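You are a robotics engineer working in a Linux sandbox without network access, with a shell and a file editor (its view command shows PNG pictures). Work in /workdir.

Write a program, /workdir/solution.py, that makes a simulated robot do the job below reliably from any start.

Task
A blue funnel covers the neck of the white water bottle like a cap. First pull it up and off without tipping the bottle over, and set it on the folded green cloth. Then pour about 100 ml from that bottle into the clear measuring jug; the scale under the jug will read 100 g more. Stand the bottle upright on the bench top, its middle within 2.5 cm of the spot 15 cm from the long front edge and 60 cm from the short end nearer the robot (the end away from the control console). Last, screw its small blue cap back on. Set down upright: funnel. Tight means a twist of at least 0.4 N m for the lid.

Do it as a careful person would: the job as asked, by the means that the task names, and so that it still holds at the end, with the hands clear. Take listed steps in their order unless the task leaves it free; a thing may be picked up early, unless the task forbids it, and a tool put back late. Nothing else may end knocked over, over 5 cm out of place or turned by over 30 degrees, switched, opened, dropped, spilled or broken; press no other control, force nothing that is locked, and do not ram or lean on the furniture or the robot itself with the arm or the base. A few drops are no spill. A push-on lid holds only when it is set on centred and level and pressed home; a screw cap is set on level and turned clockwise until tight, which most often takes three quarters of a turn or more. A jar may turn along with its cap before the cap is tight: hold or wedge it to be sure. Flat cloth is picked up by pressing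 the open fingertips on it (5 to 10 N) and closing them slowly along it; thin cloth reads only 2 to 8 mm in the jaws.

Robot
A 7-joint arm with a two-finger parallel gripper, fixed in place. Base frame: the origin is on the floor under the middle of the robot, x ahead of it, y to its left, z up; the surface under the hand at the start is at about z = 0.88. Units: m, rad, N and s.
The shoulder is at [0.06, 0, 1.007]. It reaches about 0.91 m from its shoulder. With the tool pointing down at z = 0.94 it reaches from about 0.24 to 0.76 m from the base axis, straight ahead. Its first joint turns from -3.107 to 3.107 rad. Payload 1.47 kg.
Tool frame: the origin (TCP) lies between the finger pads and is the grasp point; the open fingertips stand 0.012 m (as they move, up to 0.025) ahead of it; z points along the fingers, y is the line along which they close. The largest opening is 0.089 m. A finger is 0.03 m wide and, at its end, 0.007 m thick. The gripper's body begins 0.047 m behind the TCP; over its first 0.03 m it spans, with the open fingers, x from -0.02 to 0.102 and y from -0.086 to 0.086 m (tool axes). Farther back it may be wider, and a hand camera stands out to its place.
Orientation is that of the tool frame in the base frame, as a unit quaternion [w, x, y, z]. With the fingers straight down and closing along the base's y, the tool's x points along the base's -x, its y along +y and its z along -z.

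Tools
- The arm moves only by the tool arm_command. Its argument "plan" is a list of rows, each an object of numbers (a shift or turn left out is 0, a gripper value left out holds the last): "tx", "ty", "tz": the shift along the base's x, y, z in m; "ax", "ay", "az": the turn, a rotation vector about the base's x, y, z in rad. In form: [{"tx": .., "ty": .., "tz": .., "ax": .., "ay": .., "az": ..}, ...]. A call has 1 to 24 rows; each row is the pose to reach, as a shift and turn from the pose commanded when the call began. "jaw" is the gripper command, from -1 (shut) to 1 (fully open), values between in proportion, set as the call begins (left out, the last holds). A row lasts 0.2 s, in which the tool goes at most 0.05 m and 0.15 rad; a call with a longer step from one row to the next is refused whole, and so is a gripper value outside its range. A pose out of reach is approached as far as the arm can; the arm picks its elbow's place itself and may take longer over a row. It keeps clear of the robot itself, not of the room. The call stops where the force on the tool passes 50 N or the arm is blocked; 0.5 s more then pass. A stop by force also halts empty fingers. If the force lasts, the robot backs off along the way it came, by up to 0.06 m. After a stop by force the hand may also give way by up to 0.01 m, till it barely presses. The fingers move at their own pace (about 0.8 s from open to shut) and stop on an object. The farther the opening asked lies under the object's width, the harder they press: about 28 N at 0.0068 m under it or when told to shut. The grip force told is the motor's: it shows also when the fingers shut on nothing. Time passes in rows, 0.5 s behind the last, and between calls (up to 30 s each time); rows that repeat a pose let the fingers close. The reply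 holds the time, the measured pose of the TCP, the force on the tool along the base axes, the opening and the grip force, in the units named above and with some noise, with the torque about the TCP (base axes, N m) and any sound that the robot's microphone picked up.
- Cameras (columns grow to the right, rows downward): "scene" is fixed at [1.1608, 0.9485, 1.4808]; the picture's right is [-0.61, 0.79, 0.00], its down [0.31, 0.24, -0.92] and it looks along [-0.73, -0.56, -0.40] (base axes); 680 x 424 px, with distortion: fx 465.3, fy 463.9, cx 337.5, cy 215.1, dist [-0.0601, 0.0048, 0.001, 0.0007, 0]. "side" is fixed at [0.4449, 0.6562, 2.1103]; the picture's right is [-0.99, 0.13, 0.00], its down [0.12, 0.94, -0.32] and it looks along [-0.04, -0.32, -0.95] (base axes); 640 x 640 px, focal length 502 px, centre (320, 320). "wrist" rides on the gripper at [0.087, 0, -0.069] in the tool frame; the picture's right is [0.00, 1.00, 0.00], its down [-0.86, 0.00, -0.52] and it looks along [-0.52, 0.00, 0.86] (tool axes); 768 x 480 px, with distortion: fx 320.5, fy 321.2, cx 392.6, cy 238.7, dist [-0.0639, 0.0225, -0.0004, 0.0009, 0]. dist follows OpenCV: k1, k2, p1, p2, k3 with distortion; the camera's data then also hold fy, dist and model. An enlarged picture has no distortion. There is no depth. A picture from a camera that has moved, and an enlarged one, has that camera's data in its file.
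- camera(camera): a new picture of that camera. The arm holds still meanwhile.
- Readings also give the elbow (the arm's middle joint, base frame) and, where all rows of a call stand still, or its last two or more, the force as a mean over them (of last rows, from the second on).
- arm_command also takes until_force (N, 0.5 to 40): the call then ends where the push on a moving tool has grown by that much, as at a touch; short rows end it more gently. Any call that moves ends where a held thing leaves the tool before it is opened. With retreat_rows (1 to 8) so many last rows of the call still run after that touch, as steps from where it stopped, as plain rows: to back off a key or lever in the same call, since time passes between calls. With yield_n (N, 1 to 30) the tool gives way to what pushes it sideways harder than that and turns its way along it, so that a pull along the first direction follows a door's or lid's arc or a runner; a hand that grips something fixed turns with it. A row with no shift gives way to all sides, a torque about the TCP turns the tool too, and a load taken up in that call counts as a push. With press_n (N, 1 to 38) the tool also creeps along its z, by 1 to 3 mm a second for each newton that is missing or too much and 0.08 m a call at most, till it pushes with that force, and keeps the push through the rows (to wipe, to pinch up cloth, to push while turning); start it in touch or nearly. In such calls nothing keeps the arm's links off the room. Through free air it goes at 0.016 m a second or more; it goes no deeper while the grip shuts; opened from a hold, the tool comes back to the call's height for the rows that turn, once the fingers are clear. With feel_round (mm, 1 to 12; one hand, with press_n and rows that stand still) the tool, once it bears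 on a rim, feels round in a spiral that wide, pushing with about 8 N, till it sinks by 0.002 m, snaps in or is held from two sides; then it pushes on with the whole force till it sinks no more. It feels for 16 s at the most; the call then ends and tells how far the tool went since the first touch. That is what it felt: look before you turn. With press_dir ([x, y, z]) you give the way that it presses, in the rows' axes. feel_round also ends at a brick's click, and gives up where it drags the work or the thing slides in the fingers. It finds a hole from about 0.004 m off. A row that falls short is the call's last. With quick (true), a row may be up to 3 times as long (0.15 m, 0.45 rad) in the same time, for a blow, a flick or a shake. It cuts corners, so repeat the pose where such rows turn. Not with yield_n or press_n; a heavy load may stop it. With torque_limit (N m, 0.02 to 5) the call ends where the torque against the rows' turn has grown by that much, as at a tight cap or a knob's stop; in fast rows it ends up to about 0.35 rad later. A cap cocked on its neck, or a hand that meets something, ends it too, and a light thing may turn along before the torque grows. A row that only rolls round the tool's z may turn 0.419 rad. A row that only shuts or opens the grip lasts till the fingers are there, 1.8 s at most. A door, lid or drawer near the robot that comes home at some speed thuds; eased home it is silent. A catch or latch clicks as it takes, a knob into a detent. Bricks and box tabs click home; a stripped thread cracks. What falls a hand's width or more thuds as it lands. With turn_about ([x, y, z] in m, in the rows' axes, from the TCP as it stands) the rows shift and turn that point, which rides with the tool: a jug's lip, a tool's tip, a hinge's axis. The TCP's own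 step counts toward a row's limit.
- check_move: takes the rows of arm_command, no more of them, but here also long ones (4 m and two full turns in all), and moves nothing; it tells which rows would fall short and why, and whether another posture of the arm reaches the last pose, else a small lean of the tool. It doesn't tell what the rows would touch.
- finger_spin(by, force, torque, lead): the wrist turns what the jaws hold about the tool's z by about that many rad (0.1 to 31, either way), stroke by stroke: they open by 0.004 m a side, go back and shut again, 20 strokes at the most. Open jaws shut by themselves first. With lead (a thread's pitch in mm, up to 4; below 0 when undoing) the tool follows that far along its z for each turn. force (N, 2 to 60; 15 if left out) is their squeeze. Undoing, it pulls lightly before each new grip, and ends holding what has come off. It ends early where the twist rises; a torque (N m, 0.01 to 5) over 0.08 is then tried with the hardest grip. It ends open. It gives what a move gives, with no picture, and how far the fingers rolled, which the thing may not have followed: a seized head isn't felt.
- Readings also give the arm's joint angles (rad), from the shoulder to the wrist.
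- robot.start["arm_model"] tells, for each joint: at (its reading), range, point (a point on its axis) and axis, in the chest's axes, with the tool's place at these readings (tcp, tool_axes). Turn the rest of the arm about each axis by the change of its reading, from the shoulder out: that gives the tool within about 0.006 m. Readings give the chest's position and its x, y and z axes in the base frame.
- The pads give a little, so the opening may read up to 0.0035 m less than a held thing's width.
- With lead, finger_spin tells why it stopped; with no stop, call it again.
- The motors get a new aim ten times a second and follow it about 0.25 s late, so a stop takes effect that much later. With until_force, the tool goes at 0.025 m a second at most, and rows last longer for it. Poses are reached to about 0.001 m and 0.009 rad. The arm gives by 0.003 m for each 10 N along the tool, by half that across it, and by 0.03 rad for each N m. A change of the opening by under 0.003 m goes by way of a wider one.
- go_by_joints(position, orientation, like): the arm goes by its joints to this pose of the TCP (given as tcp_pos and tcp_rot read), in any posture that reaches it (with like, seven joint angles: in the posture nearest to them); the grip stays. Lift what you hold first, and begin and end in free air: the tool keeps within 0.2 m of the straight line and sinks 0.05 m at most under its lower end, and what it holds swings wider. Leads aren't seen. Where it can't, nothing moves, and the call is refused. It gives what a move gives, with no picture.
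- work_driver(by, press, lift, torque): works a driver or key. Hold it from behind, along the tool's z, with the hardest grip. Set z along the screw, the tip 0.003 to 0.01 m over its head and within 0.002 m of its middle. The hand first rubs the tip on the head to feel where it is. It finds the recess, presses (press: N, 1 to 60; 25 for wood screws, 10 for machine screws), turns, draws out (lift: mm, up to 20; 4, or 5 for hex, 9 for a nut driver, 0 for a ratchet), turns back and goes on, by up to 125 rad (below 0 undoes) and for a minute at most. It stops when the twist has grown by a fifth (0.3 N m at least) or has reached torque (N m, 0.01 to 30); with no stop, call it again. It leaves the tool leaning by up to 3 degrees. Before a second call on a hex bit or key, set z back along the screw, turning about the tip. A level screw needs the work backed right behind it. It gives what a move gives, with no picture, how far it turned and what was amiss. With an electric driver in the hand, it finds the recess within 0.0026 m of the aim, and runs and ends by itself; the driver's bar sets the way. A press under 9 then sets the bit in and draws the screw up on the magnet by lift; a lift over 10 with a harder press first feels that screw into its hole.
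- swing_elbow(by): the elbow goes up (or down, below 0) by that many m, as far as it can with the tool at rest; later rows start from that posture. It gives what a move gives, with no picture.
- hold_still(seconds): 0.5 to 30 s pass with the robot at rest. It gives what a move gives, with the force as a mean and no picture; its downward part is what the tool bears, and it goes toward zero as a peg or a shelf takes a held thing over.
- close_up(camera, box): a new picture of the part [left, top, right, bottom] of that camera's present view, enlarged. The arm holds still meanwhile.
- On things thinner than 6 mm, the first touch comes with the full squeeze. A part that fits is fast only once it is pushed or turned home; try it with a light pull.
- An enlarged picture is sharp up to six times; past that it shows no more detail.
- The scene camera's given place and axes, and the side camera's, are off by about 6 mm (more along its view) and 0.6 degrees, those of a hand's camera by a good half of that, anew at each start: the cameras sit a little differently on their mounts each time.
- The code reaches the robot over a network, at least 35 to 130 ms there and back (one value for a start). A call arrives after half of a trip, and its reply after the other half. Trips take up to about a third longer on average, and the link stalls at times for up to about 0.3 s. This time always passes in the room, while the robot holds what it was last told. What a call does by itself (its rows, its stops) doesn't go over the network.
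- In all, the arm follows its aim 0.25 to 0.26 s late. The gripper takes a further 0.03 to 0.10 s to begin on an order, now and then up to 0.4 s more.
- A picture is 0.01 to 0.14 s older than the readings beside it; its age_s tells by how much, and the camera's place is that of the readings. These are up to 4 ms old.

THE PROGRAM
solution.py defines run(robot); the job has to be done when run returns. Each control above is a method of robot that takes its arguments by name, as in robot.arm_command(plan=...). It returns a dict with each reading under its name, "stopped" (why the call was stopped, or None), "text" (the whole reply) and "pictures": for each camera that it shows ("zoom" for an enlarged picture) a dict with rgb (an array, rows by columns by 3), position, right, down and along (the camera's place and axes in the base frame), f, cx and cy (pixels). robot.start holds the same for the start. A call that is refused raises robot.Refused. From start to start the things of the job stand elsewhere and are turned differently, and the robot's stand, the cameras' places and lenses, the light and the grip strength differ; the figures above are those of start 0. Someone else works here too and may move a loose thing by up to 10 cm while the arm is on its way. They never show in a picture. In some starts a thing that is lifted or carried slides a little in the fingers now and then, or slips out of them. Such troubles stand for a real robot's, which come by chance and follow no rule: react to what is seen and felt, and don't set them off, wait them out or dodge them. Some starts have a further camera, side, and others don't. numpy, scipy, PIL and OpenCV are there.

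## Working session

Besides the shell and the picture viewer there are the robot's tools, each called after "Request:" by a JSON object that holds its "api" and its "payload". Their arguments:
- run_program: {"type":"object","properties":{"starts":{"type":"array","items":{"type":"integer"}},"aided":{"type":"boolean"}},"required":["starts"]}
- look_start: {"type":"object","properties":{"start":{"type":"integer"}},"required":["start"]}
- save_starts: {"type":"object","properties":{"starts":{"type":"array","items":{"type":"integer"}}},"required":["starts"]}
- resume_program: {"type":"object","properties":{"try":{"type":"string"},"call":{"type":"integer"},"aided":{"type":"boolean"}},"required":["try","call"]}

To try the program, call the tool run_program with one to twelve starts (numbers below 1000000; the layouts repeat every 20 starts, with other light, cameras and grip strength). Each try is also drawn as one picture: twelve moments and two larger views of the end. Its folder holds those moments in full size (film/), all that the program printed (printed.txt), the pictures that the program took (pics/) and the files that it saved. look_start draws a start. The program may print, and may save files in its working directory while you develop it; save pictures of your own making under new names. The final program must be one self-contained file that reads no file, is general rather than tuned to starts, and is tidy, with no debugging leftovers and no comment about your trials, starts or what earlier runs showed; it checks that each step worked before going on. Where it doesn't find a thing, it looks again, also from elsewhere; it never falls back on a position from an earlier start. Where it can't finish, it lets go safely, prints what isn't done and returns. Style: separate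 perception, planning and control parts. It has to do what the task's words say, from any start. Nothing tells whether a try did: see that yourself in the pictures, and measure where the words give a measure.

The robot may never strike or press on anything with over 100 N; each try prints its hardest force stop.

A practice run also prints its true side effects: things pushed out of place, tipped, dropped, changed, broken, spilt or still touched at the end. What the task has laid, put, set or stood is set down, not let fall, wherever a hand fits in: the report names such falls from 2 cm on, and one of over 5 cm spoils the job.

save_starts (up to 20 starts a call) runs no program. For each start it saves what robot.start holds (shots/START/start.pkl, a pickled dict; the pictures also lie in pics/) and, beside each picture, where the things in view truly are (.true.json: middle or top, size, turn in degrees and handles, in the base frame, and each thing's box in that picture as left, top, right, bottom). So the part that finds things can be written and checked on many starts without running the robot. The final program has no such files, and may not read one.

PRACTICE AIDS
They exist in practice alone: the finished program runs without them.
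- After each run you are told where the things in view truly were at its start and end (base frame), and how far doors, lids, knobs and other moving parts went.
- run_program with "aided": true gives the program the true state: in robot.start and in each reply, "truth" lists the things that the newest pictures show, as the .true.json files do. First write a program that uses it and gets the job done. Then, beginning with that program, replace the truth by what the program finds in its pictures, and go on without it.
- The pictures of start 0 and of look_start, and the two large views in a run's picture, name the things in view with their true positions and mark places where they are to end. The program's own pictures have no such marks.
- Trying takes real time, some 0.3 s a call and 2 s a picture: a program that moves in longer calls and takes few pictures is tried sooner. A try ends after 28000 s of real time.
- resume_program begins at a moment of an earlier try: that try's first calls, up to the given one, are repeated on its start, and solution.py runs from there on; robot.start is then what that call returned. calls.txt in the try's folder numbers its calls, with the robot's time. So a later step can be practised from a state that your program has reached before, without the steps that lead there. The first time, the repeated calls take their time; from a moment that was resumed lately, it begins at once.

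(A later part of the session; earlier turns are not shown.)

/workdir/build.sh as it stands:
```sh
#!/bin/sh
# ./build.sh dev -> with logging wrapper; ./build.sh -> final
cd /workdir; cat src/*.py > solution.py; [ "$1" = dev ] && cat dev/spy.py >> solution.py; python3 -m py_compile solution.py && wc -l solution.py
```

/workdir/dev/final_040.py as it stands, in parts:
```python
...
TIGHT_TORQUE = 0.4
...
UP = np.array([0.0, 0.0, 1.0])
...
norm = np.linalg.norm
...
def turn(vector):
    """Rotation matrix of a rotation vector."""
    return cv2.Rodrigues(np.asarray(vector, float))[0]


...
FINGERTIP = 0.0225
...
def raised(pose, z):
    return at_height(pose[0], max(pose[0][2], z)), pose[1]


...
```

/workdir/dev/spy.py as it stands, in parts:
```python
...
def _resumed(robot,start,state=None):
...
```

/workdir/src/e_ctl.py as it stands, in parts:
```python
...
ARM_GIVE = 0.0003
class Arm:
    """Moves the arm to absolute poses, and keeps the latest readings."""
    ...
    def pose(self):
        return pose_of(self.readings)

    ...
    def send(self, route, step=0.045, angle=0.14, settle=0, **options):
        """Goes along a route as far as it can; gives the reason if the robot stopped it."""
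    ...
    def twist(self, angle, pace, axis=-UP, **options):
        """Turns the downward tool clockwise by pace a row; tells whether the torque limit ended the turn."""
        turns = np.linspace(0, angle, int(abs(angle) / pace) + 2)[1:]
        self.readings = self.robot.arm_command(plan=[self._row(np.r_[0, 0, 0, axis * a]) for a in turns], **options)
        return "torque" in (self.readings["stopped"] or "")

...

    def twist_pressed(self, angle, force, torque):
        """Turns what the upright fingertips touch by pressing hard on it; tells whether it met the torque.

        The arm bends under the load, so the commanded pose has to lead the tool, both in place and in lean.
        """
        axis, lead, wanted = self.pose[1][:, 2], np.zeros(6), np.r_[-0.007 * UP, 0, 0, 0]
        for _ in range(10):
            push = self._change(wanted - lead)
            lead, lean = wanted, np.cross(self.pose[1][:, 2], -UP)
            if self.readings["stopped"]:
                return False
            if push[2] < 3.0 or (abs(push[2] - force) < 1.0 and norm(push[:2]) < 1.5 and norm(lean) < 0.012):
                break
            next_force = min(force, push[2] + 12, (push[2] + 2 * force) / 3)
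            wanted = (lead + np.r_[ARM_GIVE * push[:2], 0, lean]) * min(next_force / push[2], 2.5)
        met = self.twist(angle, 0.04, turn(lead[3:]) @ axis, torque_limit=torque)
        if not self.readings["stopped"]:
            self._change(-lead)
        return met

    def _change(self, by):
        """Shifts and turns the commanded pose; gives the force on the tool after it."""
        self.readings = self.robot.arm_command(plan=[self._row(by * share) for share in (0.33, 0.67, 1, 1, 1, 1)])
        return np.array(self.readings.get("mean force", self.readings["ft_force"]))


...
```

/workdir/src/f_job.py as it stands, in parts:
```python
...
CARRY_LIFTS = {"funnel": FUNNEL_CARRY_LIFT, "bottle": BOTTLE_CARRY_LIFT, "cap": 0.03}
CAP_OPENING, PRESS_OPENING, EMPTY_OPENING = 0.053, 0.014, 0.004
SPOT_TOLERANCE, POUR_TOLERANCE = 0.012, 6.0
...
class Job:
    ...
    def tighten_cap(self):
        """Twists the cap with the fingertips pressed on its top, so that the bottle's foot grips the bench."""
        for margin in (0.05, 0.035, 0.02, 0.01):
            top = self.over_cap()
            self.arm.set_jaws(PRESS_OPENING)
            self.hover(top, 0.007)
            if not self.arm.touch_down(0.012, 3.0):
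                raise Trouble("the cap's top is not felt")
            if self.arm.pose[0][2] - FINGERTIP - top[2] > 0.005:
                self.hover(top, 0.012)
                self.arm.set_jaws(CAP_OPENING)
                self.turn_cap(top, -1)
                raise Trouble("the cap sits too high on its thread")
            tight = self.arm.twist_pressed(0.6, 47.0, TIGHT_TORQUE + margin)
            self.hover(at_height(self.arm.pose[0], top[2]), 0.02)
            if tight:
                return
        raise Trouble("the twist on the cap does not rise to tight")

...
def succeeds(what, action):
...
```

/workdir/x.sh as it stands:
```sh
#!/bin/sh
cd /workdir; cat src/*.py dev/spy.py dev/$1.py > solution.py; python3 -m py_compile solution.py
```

```bash
cd /workdir; md5sum solution.py dev/final_040.py; sort -s -k1,1 runs/045_start1029/printed.txt | cut -c1-150; grep -n -B5 -A3 -E "passed|force on the tool pass|over 50|blocked" runs/045_start1029/log.txt | cut -c1-200 | head -40
```

```text
1ea16eac5f80d48ed2f7072a011aebda  solution.py
1ea16eac5f80d48ed2f7072a011aebda  dev/final_040.py
0.01 ok w0 9.5 11/9.5/0.3 21/9.5/0.5 35/9.7/0.6 42/10.3/0.7 45/10.3/0.7 46/10.3/0.4 46/10.3/0.5 46/10.3/0.5 48/10.3/0.5
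0.01 ok w0 10.1 10/10.1/0.2 23/10.1/0.5 34/10.2/0.8 42/8.9/1.2 46/8.9/1.3 47/9.2/1.3
0.01 ok w0 9.0 11/9.0/0.2 21/9.5/0.5 34/9.5/0.6 41/9.8/0.6 46/9.8/0.6 47/9.8/0.6
0.01 ok w0 9.8 10/9.8/0.2 23/9.8/0.4 34/10.0/0.7 42/10.0/0.8 47/10.7/0.9
0.01 ok w0 9.6 11/9.6/0.2 21/9.6/0.5 32/9.9/0.7 45/10.5/0.7 46/10.5/0.7 46/10.5/0.7 46/10.5/0.7 47/10.5/0.8
0.01 ok w0 10.0 11/10.0/0.4 20/10.4/0.5 34/10.8/0.6 43/10.6/2.2 44/0.2/1.5 45/0.2/1.5 47/0.2/1.5
0.01 ok w0 10.2 11/10.2/0.4 21/10.6/0.5 32/8.9/1.5 42/9.6/1.6 46/9.8/1.7 47/9.8/1.7
0.01 ok w0 10.1 11/10.1/0.4 21/10.4/0.6 33/10.7/0.7 41/9.0/2.1 43/10.1/2.3 46/11.7/2.6 46/11.7/2.6
0.012 ok w0 11.8 9/11.8/0.3 23/11.8/0.7 37/11.9/0.8 44/12.2/1.0 45/12.8/1.0 44/12.4/0.9 46/12.6/1.0
0.012 STOP 11/12.1/0.3 19/12.1/0.5 34/12.6/0.6 43/12.0/-0.1
0.012 FOLD w0 12.3 10/12.3/0.3 21/13.0/0.5 34/13.1/2.2 42/14.2/2.7
0.012 ok w0 11.5 10/11.5/0.3 22/11.5/0.5 34/11.9/0.7 41/12.2/0.8 46/12.2/0.9 45/12.2/0.9 47/12.7/0.9
0.012 ok w0 11.7 11/11.7/0.3 21/11.7/0.5 33/12.1/0.7 43/12.5/0.8 46/12.7/0.9 47/12.7/1.1
0.012 ok w0 12.1 11/12.1/0.5 22/12.1/0.5 32/12.3/0.7 42/12.9/0.9 46/13.2/0.9
0.012 ok w0 11.5 10/11.5/0.2 22/12.0/0.5 35/12.5/0.7 42/12.5/0.9 46/12.7/0.9 47/12.7/0.9
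0.012 ok w0 12.1 11/12.1/0.3 21/12.1/0.5 33/12.1/0.7 43/12.9/0.8 45/13.1/1.0 47/13.1/0.9
0.014 ok w0 13.8 10/13.8/0.2 21/14.2/0.5 33/14.3/0.7 44/15.0/0.8 47/15.0/0.8 46/15.0/0.6
0.014 ok w0 13.8 11/13.8/0.3 23/13.8/1.0 33/14.8/1.2 43/15.1/1.3 46/15.1/1.4 46/15.1/1.4 46/15.1/1.4 47/15.7/1.4
0.014 STOP 11/14.3/0.3 21/15.0/0.6 32/15.2/2.0 41/12.6/1.2
0.014 ok w0 13.9 11/13.9/0.2 22/13.9/0.5 34/14.2/0.6 43/14.7/0.7 45/14.7/0.8 45/14.7/0.8 46/14.7/0.8 47/14.7/0.9
0.014 ok w0 13.7 8/13.7/0.2 24/13.9/0.4 38/14.6/0.5 43/14.8/0.6 44/14.8/0.7 47/15.4/0.7
0.014 ok w0 14.0 10/14.0/0.4 21/14.4/0.6 33/14.9/0.8 42/15.4/0.9 46/15.6/1.0
0.014 ok w0 13.7 11/13.7/0.3 23/13.9/0.5 33/14.3/0.7 43/14.8/0.9 44/14.8/0.9 46/15.3/1.1
0.014 ok w0 14.0 11/14.0/0.2 20/14.0/0.5 33/14.7/0.8 42/15.1/0.9 46/15.1/0.8 47/15.7/0.8 47/15.7/0.8
0.016 ok w0 15.6 11/15.6/0.2 21/16.0/0.4 31/16.4/0.6 44/17.1/0.7 46/17.1/0.8
0.016 ok w0 15.9 11/15.9/0.3 22/15.9/0.5 33/16.6/0.9 44/17.7/1.0 44/17.7/1.1 46/17.7/1.1 47/17.7/1.1
0.016 ok w0 15.7 11/15.7/0.3 22/16.0/0.5 33/16.3/0.7 43/17.2/0.9 46/17.2/1.0 46/17.2/1.1 46/17.2/1.1 48/17.8/1.0
0.016 ok w0 16.4 10/16.4/0.3 21/16.7/0.5 33/17.1/1.3 42/17.7/1.5 45/18.0/1.5 47/18.0/1.6
0.016 ok w0 15.6 11/15.6/0.3 22/16.0/0.6 34/16.3/1.0 42/17.1/0.8 46/17.1/0.9 46/17.1/1.1 46/17.1/1.1 47/17.1/1.2
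0.016 ok w0 15.9 11/15.9/0.3 22/16.3/0.6 33/16.7/0.8 44/17.6/1.0 45/17.6/1.0 46/17.6/1.1 47/17.6/1.0
0.016 ok w0 15.4 11/15.4/0.3 22/15.8/0.6 33/16.1/1.0 42/17.2/1.2 47/17.2/1.2 46/17.2/1.2
0.016 ok w0 15.9 10/15.9/0.2 21/16.5/0.7 35/17.0/0.9 42/17.2/0.9 44/17.7/0.9 46/17.7/0.9 47/17.7/0.9
0.018 ok w0 17.7 11/17.7/0.2 22/18.1/0.6 33/18.5/0.9 42/19.3/0.8 46/19.6/0.9 46/19.6/1.0
0.018 ok w0 18.1 11/18.1/-0.1 21/18.3/0.5 33/18.7/0.7 41/19.4/0.8 46/18.6/0.8 47/18.6/0.8
0.018 ok w0 17.8 11/17.8/0.3 22/18.0/0.5 33/18.8/0.9 44/19.6/1.0 46/19.6/1.1 46/19.6/1.0 45/19.6/1.0 47/19.6/1.0
0.018 ok w0 18.0 11/18.4/0.2 21/18.4/0.5 34/18.7/1.7 41/20.4/2.1 44/20.6/2.2 46/20.6/2.3 47/20.4/2.2
0.018 ok w0 17.5 11/17.5/0.3 21/17.8/0.7 33/18.7/0.9 43/19.2/1.1 46/19.5/1.2 47/19.5/1.1 45/19.5/1.0 46/19.5/1.1
0.018 ok w0 18.1 10/18.1/0.2 20/18.4/0.5 34/19.3/0.8 40/19.5/0.8 46/18.9/0.8 48/18.9/0.9
0.018 ok w0 17.3 10/17.3/0.3 22/18.1/0.8 33/18.6/1.0 43/19.4/1.2 46/19.4/1.2
0.018 ok w0 17.8 10/17.8/0.3 22/18.4/0.5 34/19.2/0.9 42/19.1/1.1 46/18.8/1.0 47/18.8/1.0
0.02 ok w0 19.6 11/19.6/0.3 22/20.1/0.4 33/20.9/0.6 41/21.1/0.9 46/21.6/1.0 46/21.6/1.0
0.02 ok w0 20.2 12/20.2/0.4 22/20.4/0.6 33/21.4/0.8 41/21.9/1.1 45/20.5/1.0 46/20.5/1.0 46/20.5/1.0 47/21.2/1.0
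0.02 ok w0 19.8 9/19.8/0.2 22/20.1/0.9 35/21.2/0.8 43/21.2/1.1 45/21.9/1.1 45/21.9/1.1 47/21.0/1.0 47/21.0/1.0
0.02 ok w0 20.1 11/20.1/0.2 20/20.6/0.5 32/21.2/0.7 44/20.9/0.8 46/20.9/0.9 47/21.2/0.9
0.02 ok w0 19.7 11/19.7/0.2 22/20.3/0.7 32/20.9/1.0 42/21.6/1.1 45/22.0/1.2 47/22.0/1.2
0.02 ok w0 19.9 11/20.4/0.2 22/20.7/0.5 32/20.2/1.4 41/21.5/1.7 47/22.3/1.9
0.02 ok w0 19.6 10/19.6/0.3 22/19.9/0.6 33/21.0/0.8 42/21.5/1.0 46/22.0/1.1 47/21.4/1.0
0.02 ok w0 20.0 11/20.0/-0.2 22/20.7/0.4 32/21.1/0.6 43/20.7/0.7 46/20.7/0.7 47/20.7/0.7
181- 143 arm_c 3  607.1  [0.4221, 0.1824, 1.1017] F [-0.05, 0.24, -0.12] T [0.01, -0.03, 0.02] lean [0.2 0.2] w 0.0121 q [ 0.7 -0.2 -0.2  1.9 -0.   1.5 -2.1] 
182- 144 arm_c 7 {'until_force': 3.0} 608.8 stopped in row 6: the force on the tool changed  [0.4219, 0.1825, 1.0969] F [0.2, 0.2, -0.3] T [0.0, 0.06, 0.01] lean [0.2 0.2] w 0.0121 q [ 0.7 -0.2 -0.2  
183- 145 arm_c 6  610.6  [0.4221, 0.1826, 1.0966] F [-2.06, -0.79, 11.49] T [-0.03, 0.08, -0.01] lean [0.3 0.4] w 0.0121 q [ 0.7 -0.3 -0.2  1.9 -0.   1.5 -2.1] 
184- 146 arm_c 6  612.5  [0.4223, 0.1827, 1.0964] F [-1.03, 0.9, 19.14] T [0.09, 0.04, -0.02] lean [-0.2 -0.2] w 0.0121 q [ 0.7 -0.2 -0.2  1.9 -0.   1.5 -2.1] 
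185- 147 arm_c 6  614.3  [0.422, 0.1826, 1.0963] F [-1.29, -0.76, 34.24] T [0.01, 0.17, 0.0] lean [0.4 0.1] w 0.0126 q [ 0.7 -0.2 -0.2  1.9 -0.   1.5 -2.1] 
186: 148 arm_c 6  616.1 stopped in row 6: the force on the tool passed i [0.423, 0.1832, 1.097] F [-0.49, -1.64, 43.04] T [0.03, 0.02, 0.02] lean [-0.1 -0.3] w 0.012 q [ 0.7 -0.2 -0.2  1.9 -0.   1.5 -
187-     TRUTH lid [0.423, 0.184, 1.064] yaw -71.0 tilt 0
188- 149 arm_c 3  617.3  [0.422, 0.1826, 1.1081] F [-0.4, 0.3, -0.3] T [0.02, -0.01, -0.01] lean [-0.1 -0.2] w 0.012 q [ 0.7 -0.2 -0.2  1.9 -0.   1.5 -2.1] {'stops so far': '1, the hardest at 50 N'}
189-     TRUTH lid [0.422, 0.183, 1.064] yaw -71.0 tilt 0
--
347- 265 arm_c 6  793.0  [0.422, 0.1841, 1.0968] F [-0.15, 0.22, 10.83] T [0.02, 0.07, 0.01] lean [0.7 0. ] w 0.0143 q [ 0.7 -0.3 -0.2  1.9 -0.   1.4 -1.6] {'stops so far': '1, the hardest at 50 N'}
348- 266 arm_c 6  794.8  [0.4236, 0.1842, 1.0965] F [-2.89, -0.93, 21.47] T [-0.07, 0.09, -0.01] lean [-0.3  0.2] w 0.015 q [ 0.7 -0.2 -0.2  1.9 -0.   1.5 -1.6] {'stops so far': '1, the hardest at 50 
349- 267 arm_c 6  796.6  [0.4229, 0.1845, 1.0951] F [-4.05, -2.3, 31.54] T [-0.1, 0.13, 0.0] lean [-0.5 -0.1] w 0.0152 q [ 0.7 -0.2 -0.2  1.9 -0.   1.5 -1.6] {'stops so far': '1, the hardest at 50 N'}
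350-     TRUTH rinse water bottle [0.425, 0.185, 0.975] yaw 99.0 tilt 2
351-     TRUTH lid [0.427, 0.187, 1.064] yaw -71.0 tilt 1
352: 268 arm_c 6  798.4 stopped in row 6: the force on the tool passed i [0.4215, 0.1836, 1.0959] F [-5.49, -3.22, 40.96] T [-0.08, 0.03, 0.02] lean [0.2 0.4] w 0.0126 q [ 0.7 -0.3 -0.2  1.9 -0.   1.5
353-     TRUTH rinse water bottle [0.423, 0.184, 0.974] yaw 99.0 tilt 0
354-     TRUTH lid [0.423, 0.184, 1.064] yaw -71.0 tilt 0
355- 269 arm_c 3  800.3  [0.4213, 0.1839, 1.107] F [0.2, 0.0, 0.0] T [0.0, 0.01, -0.04] lean [0.1 0.4] w 0.0138 q [ 0.7 -0.2 -0.2  1.9 -0.   1.5 -1.6] {'stops so far': '2, the hardest at 50 N'}
```

```bash
cd /workdir; python3 - <<'E'
p='src/e_ctl.py'; t=open(p).read()
a=t.index('    def twist_pressed('); b=t.index('    def _change(')
t=t[:a]+'''    def twist_pressed(self, angle, force, torque, give):
        """Turns what the upright fingertips touch by pressing hard on it; tells whether it met the torque.

        The arm bends under the load, so the commanded pose has to lead the tool, both in place and in lean.
        If the hand sinks by more than give, a finger is folding, and the load is taken off without a turn.
        """
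        axis, lowest = self.pose[1][:, 2], self.pose[0][2] - give
        lead, wanted = np.zeros(6), np.r_[-0.007 * UP, 0, 0, 0]
        for _ in range(10):
            push = self._change(wanted - lead)
            lead, lean = wanted, np.cross(self.pose[1][:, 2], -UP)
            firm = not self.readings["stopped"] and push[2] > 3.0 and self.pose[0][2] > lowest
            if not firm or (abs(push[2] - force) < 1.0 and norm(push[:2]) < 1.5 and norm(lean) < 0.012):
                break
            next_force = min(force, push[2] + 12, (push[2] + 2 * force) / 3)
            wanted = (lead + np.r_[ARM_GIVE * push[:2], 0, lean]) * min(next_force / push[2], 2.5)
        met = firm and self.twist(angle, 0.04, turn(lead[3:]) @ axis, torque_limit=torque)
        if not self.readings["stopped"]:
            self._change(-lead)
        return met and self.pose[0][2] > lowest - give

'''+t[b:]
open(p,'w').write(t)
p='src/f_job.py'; t=open(p).read()
t=t.replace("CAP_OPENING, PRESS_OPENING, EMPTY_OPENING = 0.053, 0.014, 0.004","CAP_OPENING, PRESS_OPENING, EMPTY_OPENING = 0.053, 0.016, 0.004")
t=t.replace("        for margin in (0.05, 0.035, 0.02, 0.01):\n","        for margin, give in zip(np.linspace(0.05, 0.01, 8), np.linspace(0.002, 0.005, 8)):\n")
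t=t.replace("""            tight = self.arm.twist_pressed(0.6, 47.0, TIGHT_TORQUE + margin)
""","""            tight = self.arm.twist_pressed(0.6, 47.0, TIGHT_TORQUE + float(margin), give)
            self.arm.send([raised(self.arm.pose, top[2] + FINGERTIP + 0.015)], step=0.01, settle=2)
""")
open(p,'w').write(t)
E
cat > dev/x_tight.py <<'E'

_tp=Arm.twist_pressed
def _tp2(s,*a):
    z0=s.pose[0][2]; n=_n[0]; r=_tp(s,*a); print('  press',np.round(a[2:],4),r,_n[0]-n,'calls',(s.readings['stopped'] or '')[:45],'dz %.1f'%(1000*(s.pose[0][2]-z0)),flush=True); return r
Arm.twist_pressed=_tp2
def _run(robot):
    job=_resumed(robot,1029,'/workdir/runs/038_start1029/state_242.pkl')
    for rep in range(14):
        print(rep,succeeds('tighten',job.tighten_cap),flush=True)
E
./x.sh x_tight; diff <(cat src/*.py) dev/final_040.py
```

```text
1170c1170
<     def twist_pressed(self, angle, force, torque, give):
---
>     def twist_pressed(self, angle, force, torque):
1174d1173
<         If the hand sinks by more than give, a finger is folding, and the load is taken off without a turn.
1176,1177c1175
<         axis, lowest = self.pose[1][:, 2], self.pose[0][2] - give
<         lead, wanted = np.zeros(6), np.r_[-0.007 * UP, 0, 0, 0]
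---
>         axis, lead, wanted = self.pose[1][:, 2], np.zeros(6), np.r_[-0.007 * UP, 0, 0, 0]
1181,1182c1179,1181
<             firm = not self.readings["stopped"] and push[2] > 3.0 and self.pose[0][2] > lowest
<             if not firm or (abs(push[2] - force) < 1.0 and norm(push[:2]) < 1.5 and norm(lean) < 0.012):
---
>             if self.readings["stopped"]:
>                 return False
>             if push[2] < 3.0 or (abs(push[2] - force) < 1.0 and norm(push[:2]) < 1.5 and norm(lean) < 0.012):
1186c1185
<         met = firm and self.twist(angle, 0.04, turn(lead[3:]) @ axis, torque_limit=torque)
---
>         met = self.twist(angle, 0.04, turn(lead[3:]) @ axis, torque_limit=torque)
1189c1188
<         return met and self.pose[0][2] > lowest - give
---
>         return met
1227c1226
< CAP_OPENING, PRESS_OPENING, EMPTY_OPENING = 0.053, 0.016, 0.004
---
> CAP_OPENING, PRESS_OPENING, EMPTY_OPENING = 0.053, 0.014, 0.004
1722c1721
<         for margin, give in zip(np.linspace(0.05, 0.01, 8), np.linspace(0.002, 0.005, 8)):
---
>         for margin in (0.05, 0.035, 0.02, 0.01):
1733,1734c1732
<             tight = self.arm.twist_pressed(0.6, 47.0, TIGHT_TORQUE + float(margin), give)
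<             self.arm.send([raised(self.arm.pose, top[2] + FINGERTIP + 0.015)], step=0.01, settle=2)
---
>             tight = self.arm.twist_pressed(0.6, 47.0, TIGHT_TORQUE + margin)
```

Request:
{"api": "resume_program", "payload": {"try": "038_start1029", "call": 242, "aided": true}}

```text
start 1029: the program ran to its end; ended at 1010 s after 396 calls; force stops 0; side effects: none; picture: runs/046_start1029/film.png
truly, at the start (base frame, m): funnel middle [0.405, 0.168, 1.069], turned 130.0 degrees; folded cleaning cloth middle [0.163, 0.602, 0.89], turned -50.0 degrees; rinse water bottle middle [0.411, 0.16, 0.974], turned 130.0 degrees; measuring jug middle [0.674, -0.054, 0.97], turned -45.0 degrees; bench top top [0.212, 0.495, 0.88], turned -45.0 degrees; lid middle [0.29, 0.248, 0.888], turned -45.0 degrees
truly, at the end (base frame, m): funnel middle [0.152, 0.604, 0.963], turned 146.0 degrees; folded cleaning cloth middle [0.163, 0.602, 0.89], turned -50.0 degrees; rinse water bottle middle [0.418, 0.183, 0.974], turned 63.0 degrees; measuring jug middle [0.674, -0.054, 0.97], turned -45.0 degrees; bench top top [0.212, 0.495, 0.88], turned -45.0 degrees; lid middle [0.418, 0.183, 1.064], turned -115.0 degrees; valve body middle [0.576, 0.35, 0.895], turned -28.0 degrees; valve body middle [0.534, 0.393, 0.894], turned -45.0 degrees; scrap tray middle [0.679, 0.269, 0.902], turned -45.0 degrees; sample tray middle [0.587, 0.403, 0.902], turned -45.0 degrees; connector housing middle [0.457, 0.46, 0.891], turned -42.0 degrees; valve body middle [0.636, 0.41, 0.895], turned 6.0 degrees; valve body middle [0.594, 0.453, 0.895], turned -11.0 degrees; connector housing middle [0.416, 0.501, 0.891], turned -54.0 degrees; connector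 housing middle [0.492, 0.495, 0.891], turned -60.0 degrees; sponge middle [0.742, 0.135, 0.896]
  press [0.45  0.002] False 4 calls stopped in row 6: the held thing left the too dz 0.1
  press [0.4443 0.0024] True 7 calls stopped in row 5: the torque grew by the amou dz -0.2
0 True
  press [0.45  0.002] True 6 calls stopped in row 3: the torque grew by the amou dz -0.1
1 True
  press [0.45  0.002] True 7 calls stopped in row 3: the torque grew by the amou dz -0.1
2 True
  press [0.45  0.002] True 9 calls stopped in row 3: the torque grew by the amou dz -0.3
3 True
  press [0.45  0.002] True 7 calls stopped in row 3: the torque grew by the amou dz -0.1
4 True
  press [0.45  0.002] True 6 calls stopped in row 3: the torque grew by the amou dz -0.3
5 True
  press [0.45  0.002] True 6 calls stopped in row 3: the torque grew by the amou dz -0.1
6 True
  press [0.45  0.002] True 7 calls stopped in row 3: the torque grew by the amou dz 0.0
7 True
  press [0.45  0.002] True 7 calls stopped in row 3: the torque grew by the amou dz -0.3
8 True
  press [0.45  0.002] True 8 calls stopped in row 3: the torque grew by the amou dz -0.2
9 True
  press [0.45  0.002] True 7 calls stopped in row 3: the torque grew by the amou dz -0.3
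10 True
  press [0.45  0.002] True 8 calls stopped in row 3: the torque grew by the amou dz -0.3
11 True
  press [0.45  0.002] True 7 calls stopped in row 3: the torque grew by the amou dz 0.1
12 True
  press [0.45  0.002] True 10 calls stopped in row 3: the torque grew by the amou dz -0.3
13 True
```

```bash
cd /workdir; cp dev/final_040.py solution.py; r=$(ls -d runs/* | tail -1); echo $r; cat $r/printed.txt
```

```text
runs/046_start1029
  press [0.45  0.002] False 4 calls stopped in row 6: the held thing left the too dz 0.1
  press [0.4443 0.0024] True 7 calls stopped in row 5: the torque grew by the amou dz -0.2
0 True
  press [0.45  0.002] True 6 calls stopped in row 3: the torque grew by the amou dz -0.1
1 True
  press [0.45  0.002] True 7 calls stopped in row 3: the torque grew by the amou dz -0.1
2 True
  press [0.45  0.002] True 9 calls stopped in row 3: the torque grew by the amou dz -0.3
3 True
  press [0.45  0.002] True 7 calls stopped in row 3: the torque grew by the amou dz -0.1
4 True
  press [0.45  0.002] True 6 calls stopped in row 3: the torque grew by the amou dz -0.3
5 True
  press [0.45  0.002] True 6 calls stopped in row 3: the torque grew by the amou dz -0.1
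6 True
  press [0.45  0.002] True 7 calls stopped in row 3: the torque grew by the amou dz 0.0
7 True
  press [0.45  0.002] True 7 calls stopped in row 3: the torque grew by the amou dz -0.3
8 True
  press [0.45  0.002] True 8 calls stopped in row 3: the torque grew by the amou dz -0.2
9 True
  press [0.45  0.002] True 7 calls stopped in row 3: the torque grew by the amou dz -0.3
10 True
  press [0.45  0.002] True 8 calls stopped in row 3: the torque grew by the amou dz -0.3
11 True
  press [0.45  0.002] True 7 calls stopped in row 3: the torque grew by the amou dz 0.1
12 True
  press [0.45  0.002] True 10 calls stopped in row 3: the torque grew by the amou dz -0.3
13 True
```

```bash
cd /workdir; ./build.sh; cp solution.py dev/final_047.py; md5sum solution.py; tail -5 solution.py; grep -c "_Spy" solution.py; ls runs | grep -E "start11(0[0-9][0-9])"
```

```text
1770 solution.py
a82aa467542f497cdd7795f34c40c52f  solution.py
            succeeds("let go", job.let_go)
        else:
            print("Not done: " + "; ".join(what for what, _ in steps[number:]))
            return
    print("Done.")
0
```

Request:
{"api": "run_program", "payload": {"starts": [11000,11001,11002,11003,11004,11005,11006,11007,11008,11009,11012,11017]}}

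```text
start 11000: the program ran to its end; ended at 379 s after 267 calls; force stops 0; side effects: none; picture: runs/047_start11000/film.png
truly, at the start (base frame, m): funnel middle [0.509, 0.173, 1.069], turned 104.0 degrees; folded cleaning cloth middle [0.484, 0.742, 0.89], turned 101.0 degrees; rinse water bottle middle [0.511, 0.163, 0.974], turned 104.0 degrees; measuring jug middle [0.538, -0.115, 0.97], turned -90.0 degrees; bench top top [0.6, 0.6, 0.88], turned -90.0 degrees; kitchen scale tare button middle [0.434, -0.155, 0.899], slid to -0.0 (shut 0.0, open 0.002); kitchen scale middle [0.52, -0.1, 0.889], turned -90.0 degrees
truly, at the end (base frame, m): funnel middle [0.482, 0.752, 0.963], turned 90.0 degrees; folded cleaning cloth middle [0.484, 0.742, 0.89], turned 101.0 degrees; rinse water bottle middle [0.533, 0.239, 0.974], turned 80.0 degrees; measuring jug middle [0.538, -0.115, 0.97], turned -90.0 degrees; bench top top [0.6, 0.6, 0.88], turned -90.0 degrees; lid middle [0.533, 0.239, 1.064], turned -120.0 degrees; kitchen scale middle [0.52, -0.1, 0.889], turned -90.0 degrees; kitchen scale tare button middle [0.434, -0.155, 0.899], slid to -0.0 (shut 0.0, open 0.002)
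truly, parts that move: kitchen scale tare button slides from 0 (shut) to 2 (open) mm: -0 at the start, -0 to -0 on the way, -0 at the end; seal test button slides from 0 (shut) to 4 (open) mm: -0 at the start, -0 to -0 on the way, -0 at the end; pressure plate slides from 0 (shut) to 52 (open) mm: 0 at the start, 0 to 0 on the way, 0 at the end; sealing screw turns from 0 (shut) to 1980 (open) degrees: 0 at the start, 0 to 0 on the way, 0 at the end; sealing pad slides from 0 (shut) to 4 (open) mm: -0 at the start, -0 to -0 on the way, -0 at the end; right press button slides from 0 (shut) to 4 (open) mm: -0 at the start, -0 to -0 on the way, -0 at the end
Trouble as I tried to pour the water: the bottle has slid down in the fingers
The jug has gained 108 g.
Done.

start 11001: the program ran to its end; ended at 361 s after 236 calls; force stops 0; side effects: none; picture: runs/047_start11001/film.png
truly, at the start (base frame, m): funnel middle [0.475, 0.268, 1.069], turned -52.0 degrees; folded cleaning cloth middle [0.476, 0.76, 0.89], turned 76.0 degrees; rinse water bottle middle [0.469, 0.276, 0.974], turned -52.0 degrees; measuring jug middle [0.488, -0.115, 0.97], turned -90.0 degrees; bench top top [0.55, 0.6, 0.88], turned -90.0 degrees
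truly, at the end (base frame, m): funnel middle [0.473, 0.744, 0.963], turned -79.0 degrees; folded cleaning cloth middle [0.476, 0.76, 0.89], turned 76.0 degrees; rinse water bottle middle [0.481, 0.239, 0.974], turned -95.0 degrees; measuring jug middle [0.488, -0.115, 0.97], turned -90.0 degrees; bench top top [0.55, 0.6, 0.88], turned -90.0 degrees; lid middle [0.481, 0.239, 1.064], turned -129.0 degrees; kitchen scale middle [0.47, -0.1, 0.889], turned -90.0 degrees; kitchen scale tare button middle [0.384, -0.155, 0.899], slid to -0.0 (shut 0.0, open 0.002)
truly, parts that move: seal test button slides from 0 (shut) to 4 (open) mm: -0 at the start, -0 to -0 on the way, -0 at the end; pressure plate slides from 0 (shut) to 52 (open) mm: 0 at the start, 0 to 0 on the way, 0 at the end; sealing screw turns from 0 (shut) to 1980 (open) degrees: 0 at the start, 0 to 0 on the way, 0 at the end; sealing pad slides from 0 (shut) to 4 (open) mm: -0 at the start, -0 to -0 on the way, -0 at the end; kitchen scale tare button slides from 0 (shut) to 2 (open) mm: -0 at the start, -0 to -0 on the way, -0 at the end
The jug has gained 97 g.
Done.

start 11002: the program ran to its end; ended at 339 s after 236 calls; force stops 0; side effects: none; picture: runs/047_start11002/film.png
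truly, at the start (base frame, m): funnel middle [0.54, 0.227, 1.069], turned 29.0 degrees; folded cleaning cloth middle [0.104, 0.607, 0.89], turned -136.0 degrees; rinse water bottle middle [0.532, 0.222, 0.974], turned 29.0 degrees; measuring jug middle [0.744, 0.017, 0.97], turned -45.0 degrees; bench top top [0.283, 0.566, 0.88], turned -45.0 degrees
truly, at the end (base frame, m): funnel middle [0.112, 0.609, 0.963], turned 30.0 degrees; folded cleaning cloth middle [0.104, 0.607, 0.89], turned -136.0 degrees; rinse water bottle middle [0.489, 0.261, 0.974], turned -15.0 degrees; measuring jug middle [0.744, 0.017, 0.97], turned -45.0 degrees; bench top top [0.283, 0.566, 0.88], turned -45.0 degrees; lid middle [0.489, 0.261, 1.064], turned -96.0 degrees
truly, parts that move: kitchen scale tare button slides from 0 (shut) to 2 (open) mm: -0 at the start, -0 to -0 on the way, -0 at the end; seal test button slides from 0 (shut) to 4 (open) mm: -0 at the start, -0 to -0 on the way, -0 at the end; pressure plate slides from 0 (shut) to 52 (open) mm: 0 at the start, 0 to 0 on the way, 0 at the end; sealing screw turns from 0 (shut) to 1980 (open) degrees: 0 at the start, 0 to 0 on the way, 0 at the end; sealing pad slides from 0 (shut) to 4 (open) mm: -0 at the start, -0 to -0 on the way, -0 at the end
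The jug has gained 100 g.
Done.

start 11003: the program ran to its end; ended at 589 s after 387 calls; force stops 0; side effects: none; picture: runs/047_start11003/film.png
truly, at the start (base frame, m): funnel middle [0.529, 0.175, 1.069], turned -15.0 degrees; folded cleaning cloth middle [0.184, 0.665, 0.89], turned 161.0 degrees; rinse water bottle middle [0.52, 0.178, 0.974], turned -15.0 degrees; measuring jug middle [0.674, 0.017, 0.97], turned -45.0 degrees; bench top top [0.212, 0.566, 0.88], turned -45.0 degrees; lid middle [0.29, 0.318, 0.888], turned -45.0 degrees
truly, at the end (base frame, m): funnel middle [0.193, 0.669, 0.963], turned 36.0 degrees; folded cleaning cloth middle [0.184, 0.665, 0.89], turned 161.0 degrees; rinse water bottle middle [0.423, 0.267, 0.974], turned -33.0 degrees; measuring jug middle [0.674, 0.017, 0.97], turned -45.0 degrees; bench top top [0.212, 0.566, 0.88], turned -45.0 degrees; lid middle [0.423, 0.267, 1.064], turned -91.0 degrees
truly, parts that move: kitchen scale tare button slides from 0 (shut) to 2 (open) mm: -0 at the start, -0 to -0 on the way, -0 at the end; seal test button slides from 0 (shut) to 4 (open) mm: -0 at the start, -0 to -0 on the way, -0 at the end; pressure plate slides from 0 (shut) to 52 (open) mm: 0 at the start, 0 to 0 on the way, 0 at the end; sealing pad slides from 0 (shut) to 4 (open) mm: -0 at the start, -0 to -0 on the way, -0 at the end; sealing screw turns from 0 (shut) to 1980 (open) degrees: 0 at the start, 0 to 0 on the way, 0 at the end
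The jug has gained 102 g.
Trouble as I tried to set the cap on: the cap is not seen in its place in the hand
Trouble as I tried to set the cap on: the cap is not seen in its place in the hand
Done.

start 11004: the program ran to its end; ended at 512 s after 316 calls; force stops 0; side effects: none; picture: runs/047_start11004/film.png
truly, at the start (base frame, m): funnel middle [0.416, 0.004, 1.069], turned 175.0 degrees; folded cleaning cloth middle [0.591, 0.467, 0.89], turned -100.0 degrees; rinse water bottle middle [0.426, 0.003, 0.974], turned 175.0 degrees; measuring jug middle [0.438, -0.315, 0.97], turned -90.0 degrees; bench top top [0.5, 0.4, 0.88], turned -90.0 degrees; lid middle [0.38, 0.17, 0.888], turned -90.0 degrees; kitchen scale middle [0.42, -0.3, 0.889], turned -90.0 degrees
truly, at the end (base frame, m): funnel middle [0.59, 0.457, 0.963], turned -88.0 degrees; folded cleaning cloth middle [0.591, 0.467, 0.89], turned -100.0 degrees; rinse water bottle middle [0.428, 0.035, 0.974], turned 140.0 degrees; measuring jug middle [0.438, -0.315, 0.97], turned -90.0 degrees; bench top top [0.5, 0.4, 0.88], turned -90.0 degrees; lid middle [0.428, 0.035, 1.064], turned -123.0 degrees
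truly, parts that move: seal test button slides from 0 (shut) to 4 (open) mm: -0 at the start, -0 to -0 on the way, -0 at the end; pressure plate slides from 0 (shut) to 52 (open) mm: 0 at the start, 0 to 0 on the way, 0 at the end; sealing pad slides from 0 (shut) to 4 (open) mm: -0 at the start, -0 to -0 on the way, -0 at the end; sealing screw turns from 0 (shut) to 1980 (open) degrees: 0 at the start, 0 to 0 on the way, 0 at the end; kitchen scale tare button slides from 0 (shut) to 2 (open) mm: -0 at the start, -0 to -0 on the way, -0 at the end
The jug has gained 103 g.
Trouble as I tried to set the cap on: the cap is not seen in its place in the hand
Done.

start 11005: the program ran to its end; ended at 359 s after 243 calls; force stops 0; side effects: none; picture: runs/047_start11005/film.png
truly, at the start (base frame, m): funnel middle [0.502, 0.037, 1.069], turned 40.0 degrees; folded cleaning cloth middle [0.557, 0.499, 0.89], turned -95.0 degrees; rinse water bottle middle [0.494, 0.031, 0.974], turned 40.0 degrees; measuring jug middle [0.488, -0.365, 0.97], turned -90.0 degrees; bench top top [0.55, 0.35, 0.88], turned -90.0 degrees; lid middle [0.43, 0.12, 0.888], turned -90.0 degrees
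truly, at the end (base frame, m): funnel middle [0.558, 0.507, 0.963], turned 82.0 degrees; folded cleaning cloth middle [0.557, 0.499, 0.89], turned -95.0 degrees; rinse water bottle middle [0.48, -0.014, 0.974], turned 9.0 degrees; measuring jug middle [0.488, -0.365, 0.97], turned -90.0 degrees; bench top top [0.55, 0.35, 0.88], turned -90.0 degrees; lid middle [0.48, -0.014, 1.064], turned -121.0 degrees
truly, parts that move: seal test button slides from 0 (shut) to 4 (open) mm: -0 at the start, -0 to -0 on the way, -0 at the end; pressure plate slides from 0 (shut) to 52 (open) mm: 0 at the start, 0 to 0 on the way, 0 at the end; sealing pad slides from 0 (shut) to 4 (open) mm: -0 at the start, -0 to -0 on the way, -0 at the end; sealing screw turns from 0 (shut) to 1980 (open) degrees: 0 at the start, 0 to 0 on the way, 0 at the end; right press button slides from 0 (shut) to 4 (open) mm: -0 at the start, -0 to -0 on the way, -0 at the end; kitchen scale tare button slides from 0 (shut) to 2 (open) mm: -0 at the start, -0 to -0 on the way, -0 at the end
The jug has gained 100 g.
Done.

start 11006: the program ran to its end; ended at 350 s after 243 calls; force stops 0; side effects: none; picture: runs/047_start11006/film.png
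truly, at the start (base frame, m): funnel middle [0.511, 0.024, 1.069], turned 47.0 degrees; folded cleaning cloth middle [0.468, 0.674, 0.89], turned 139.0 degrees; rinse water bottle middle [0.504, 0.017, 0.974], turned 47.0 degrees; measuring jug middle [0.538, -0.165, 0.97], turned -90.0 degrees; bench top top [0.6, 0.55, 0.88], turned -90.0 degrees
truly, at the end (base frame, m): funnel middle [0.467, 0.681, 0.963], turned 103.0 degrees; folded cleaning cloth middle [0.468, 0.674, 0.89], turned 139.0 degrees; rinse water bottle middle [0.533, 0.191, 0.974], turned 43.0 degrees; measuring jug middle [0.538, -0.165, 0.97], turned -90.0 degrees; bench top top [0.6, 0.55, 0.88], turned -90.0 degrees; lid middle [0.533, 0.191, 1.064], turned -114.0 degrees; kitchen scale middle [0.52, -0.15, 0.889], turned -90.0 degrees; kitchen scale tare button middle [0.434, -0.205, 0.899], slid to -0.0 (shut 0.0, open 0.002)
truly, parts that move: kitchen scale tare button slides from 0 (shut) to 2 (open) mm: -0 at the start, -0 to -0 on the way, -0 at the end; seal test button slides from 0 (shut) to 4 (open) mm: -0 at the start, -0 to -0 on the way, -0 at the end
The jug has gained 98 g.
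Done.

start 11007: the program ran to its end; ended at 367 s after 242 calls; force stops 0; side effects: none; picture: runs/047_start11007/film.png
truly, at the start (base frame, m): funnel middle [0.422, 0.325, 1.069], turned 123.0 degrees; folded cleaning cloth middle [0.152, 0.658, 0.89], turned 9.0 degrees; rinse water bottle middle [0.428, 0.316, 0.974], turned 123.0 degrees; measuring jug middle [0.674, 0.088, 0.97], turned -45.0 degrees; bench top top [0.212, 0.636, 0.88], turned -45.0 degrees; lid middle [0.29, 0.389, 0.888], turned -45.0 degrees
truly, at the end (base frame, m): funnel middle [0.141, 0.656, 0.963], turned 164.0 degrees; folded cleaning cloth middle [0.152, 0.658, 0.89], turned 9.0 degrees; rinse water bottle middle [0.417, 0.332, 0.974], turned 103.0 degrees; measuring jug middle [0.674, 0.088, 0.97], turned -45.0 degrees; bench top top [0.212, 0.636, 0.88], turned -45.0 degrees; lid middle [0.417, 0.332, 1.064], turned -70.0 degrees
truly, parts that move: kitchen scale tare button slides from 0 (shut) to 2 (open) mm: -0 at the start, -0 to -0 on the way, -0 at the end; seal test button slides from 0 (shut) to 4 (open) mm: -0 at the start, -0 to -0 on the way, -0 at the end; pressure plate slides from 0 (shut) to 52 (open) mm: 0 at the start, 0 to 0 on the way, 0 at the end; sealing screw turns from 0 (shut) to 1980 (open) degrees: 0 at the start, 0 to 0 on the way, 0 at the end
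The jug has gained 96 g.
Done.

start 11008: the program ran to its end; ended at 384 s after 270 calls; force stops 0; side effects: none; picture: runs/047_start11008/film.png
truly, at the start (base frame, m): funnel middle [0.461, 0.235, 1.069], turned -13.0 degrees; folded cleaning cloth middle [0.509, 0.646, 0.89], turned 117.0 degrees; rinse water bottle middle [0.451, 0.237, 0.974], turned -13.0 degrees; measuring jug middle [0.488, -0.165, 0.97], turned -90.0 degrees; bench top top [0.55, 0.55, 0.88], turned -90.0 degrees
truly, at the end (base frame, m): funnel middle [0.518, 0.642, 0.963], turned -9.0 degrees; folded cleaning cloth middle [0.509, 0.646, 0.89], turned 117.0 degrees; rinse water bottle middle [0.479, 0.191, 0.974], turned -41.0 degrees; measuring jug middle [0.488, -0.165, 0.97], turned -90.0 degrees; bench top top [0.55, 0.55, 0.88], turned -90.0 degrees; lid middle [0.479, 0.191, 1.064], turned -118.0 degrees; kitchen scale middle [0.47, -0.15, 0.889], turned -90.0 degrees; kitchen scale tare button middle [0.384, -0.205, 0.899], slid to -0.0 (shut 0.0, open 0.002)
truly, parts that move: seal test button slides from 0 (shut) to 4 (open) mm: -0 at the start, -0 to -0 on the way, -0 at the end; sealing screw turns from 0 (shut) to 1980 (open) degrees: 0 at the start, 0 to 0 on the way, 0 at the end; right press button slides from 0 (shut) to 4 (open) mm: -0 at the start, -0 to -0 on the way, -0 at the end; kitchen scale tare button slides from 0 (shut) to 2 (open) mm: -0 at the start, -0 to -0 on the way, -0 at the end
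Trouble as I tried to pour the water: the bottle has slid down in the fingers
The jug has gained 102 g.
Done.

start 11009: the program ran to its end; ended at 359 s after 241 calls; force stops 0; side effects: none; picture: runs/047_start11009/film.png
truly, at the start (base frame, m): funnel middle [0.405, 0.168, 1.069], turned 130.0 degrees; folded cleaning cloth middle [0.163, 0.602, 0.89], turned -50.0 degrees; rinse water bottle middle [0.411, 0.16, 0.974], turned 130.0 degrees; measuring jug middle [0.674, -0.054, 0.97], turned -45.0 degrees; bench top top [0.212, 0.495, 0.88], turned -45.0 degrees; lid middle [0.29, 0.248, 0.888], turned -45.0 degrees; connector housing middle [0.457, 0.46, 0.891], turned -42.0 degrees
truly, at the end (base frame, m): funnel middle [0.152, 0.606, 0.963], turned 131.0 degrees; folded cleaning cloth middle [0.163, 0.602, 0.89], turned -50.0 degrees; rinse water bottle middle [0.419, 0.187, 0.974], turned 112.0 degrees; measuring jug middle [0.674, -0.054, 0.97], turned -45.0 degrees; bench top top [0.212, 0.495, 0.88], turned -45.0 degrees; lid middle [0.419, 0.187, 1.064], turned -71.0 degrees
truly, parts that move: seal test button slides from 0 (shut) to 4 (open) mm: -0 at the start, -0 to -0 on the way, -0 at the end; pressure plate slides from 0 (shut) to 52 (open) mm: 0 at the start, 0 to 0 on the way, 0 at the end; sealing pad slides from 0 (shut) to 4 (open) mm: -0 at the start, -0 to -0 on the way, -0 at the end; sealing screw turns from 0 (shut) to 1980 (open) degrees: 0 at the start, 0 to 0 on the way, 0 at the end; kitchen scale tare button slides from 0 (shut) to 2 (open) mm: -0 at the start, -0 to -0 on the way, -0 at the end
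The jug has gained 98 g.
Done.

start 11012: the program ran to its end; ended at 326 s after 240 calls; force stops 0; side effects: none; picture: runs/047_start11012/film.png
truly, at the start (base frame, m): funnel middle [0.472, -0.295, 1.069], turned 1.0 degrees; folded cleaning cloth middle [0.875, 0.198, 0.89], turned -128.0 degrees; rinse water bottle middle [0.462, -0.295, 0.974], turned 1.0 degrees; measuring jug middle [0.299, -0.461, 0.97], turned -135.0 degrees; bench top top [0.849, 0.0, 0.88], turned -135.0 degrees; lid middle [0.601, -0.078, 0.888], turned -135.0 degrees
truly, at the end (base frame, m): funnel middle [0.881, 0.207, 0.963], turned 56.0 degrees; folded cleaning cloth middle [0.875, 0.198, 0.89], turned -128.0 degrees; rinse water bottle middle [0.547, -0.207, 0.974], turned -10.0 degrees; measuring jug middle [0.299, -0.461, 0.97], turned -135.0 degrees; bench top top [0.849, 0.0, 0.88], turned -135.0 degrees; lid middle [0.547, -0.207, 1.064], turned -159.0 degrees; kitchen scale middle [0.297, -0.438, 0.889], turned -135.0 degrees; kitchen scale tare button middle [0.197, -0.416, 0.899], slid to -0.0 (shut 0.0, open 0.002)
truly, parts that move: kitchen scale tare button slides from 0 (shut) to 2 (open) mm: -0 at the start, -0 to -0 on the way, -0 at the end; seal test button slides from 0 (shut) to 4 (open) mm: -0 at the start, -0 to -0 on the way, -0 at the end; pressure plate slides from 0 (shut) to 52 (open) mm: 0 at the start, 0 to 0 on the way, 0 at the end; sealing screw turns from 0 (shut) to 1980 (open) degrees: 0 at the start, 0 to 0 on the way, 0 at the end; sealing pad slides from 0 (shut) to 4 (open) mm: -0 at the start, -0 to -0 on the way, -0 at the end
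The jug has gained 102 g.
Done.

start 11017: the program ran to its end; ended at 390 s after 266 calls; force stops 0; side effects: none; picture: runs/047_start11017/film.png
truly, at the start (base frame, m): funnel middle [0.527, 0.134, 1.069], turned 12.0 degrees; folded cleaning cloth middle [0.017, 0.589, 0.89], turned 151.0 degrees; rinse water bottle middle [0.518, 0.132, 0.974], turned 12.0 degrees; measuring jug middle [0.674, 0.017, 0.97], turned -45.0 degrees; bench top top [0.212, 0.566, 0.88], turned -45.0 degrees; lid middle [0.29, 0.318, 0.888], turned -45.0 degrees
truly, at the end (base frame, m): funnel middle [0.026, 0.593, 0.963], turned 30.0 degrees; folded cleaning cloth middle [0.017, 0.589, 0.89], turned 151.0 degrees; rinse water bottle middle [0.419, 0.267, 0.974], turned 23.0 degrees; measuring jug middle [0.674, 0.017, 0.97], turned -45.0 degrees; bench top top [0.212, 0.566, 0.88], turned -45.0 degrees; lid middle [0.419, 0.267, 1.064], turned -73.0 degrees
truly, parts that move: kitchen scale tare button slides from 0 (shut) to 2 (open) mm: -0 at the start, -0 to -0 on the way, -0 at the end; seal test button slides from 0 (shut) to 4 (open) mm: -0 at the start, -0 to -0 on the way, -0 at the end; pressure plate slides from 0 (shut) to 52 (open) mm: 0 at the start, 0 to 0 on the way, 0 at the end; sealing screw turns from 0 (shut) to 1980 (open) degrees: 0 at the start, 0 to 0 on the way, 0 at the end; right press button slides from 0 (shut) to 4 (open) mm: -0 at the start, -0 to -0 on the way, -0 at the end
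The jug has gained 99 g.
Done.
```

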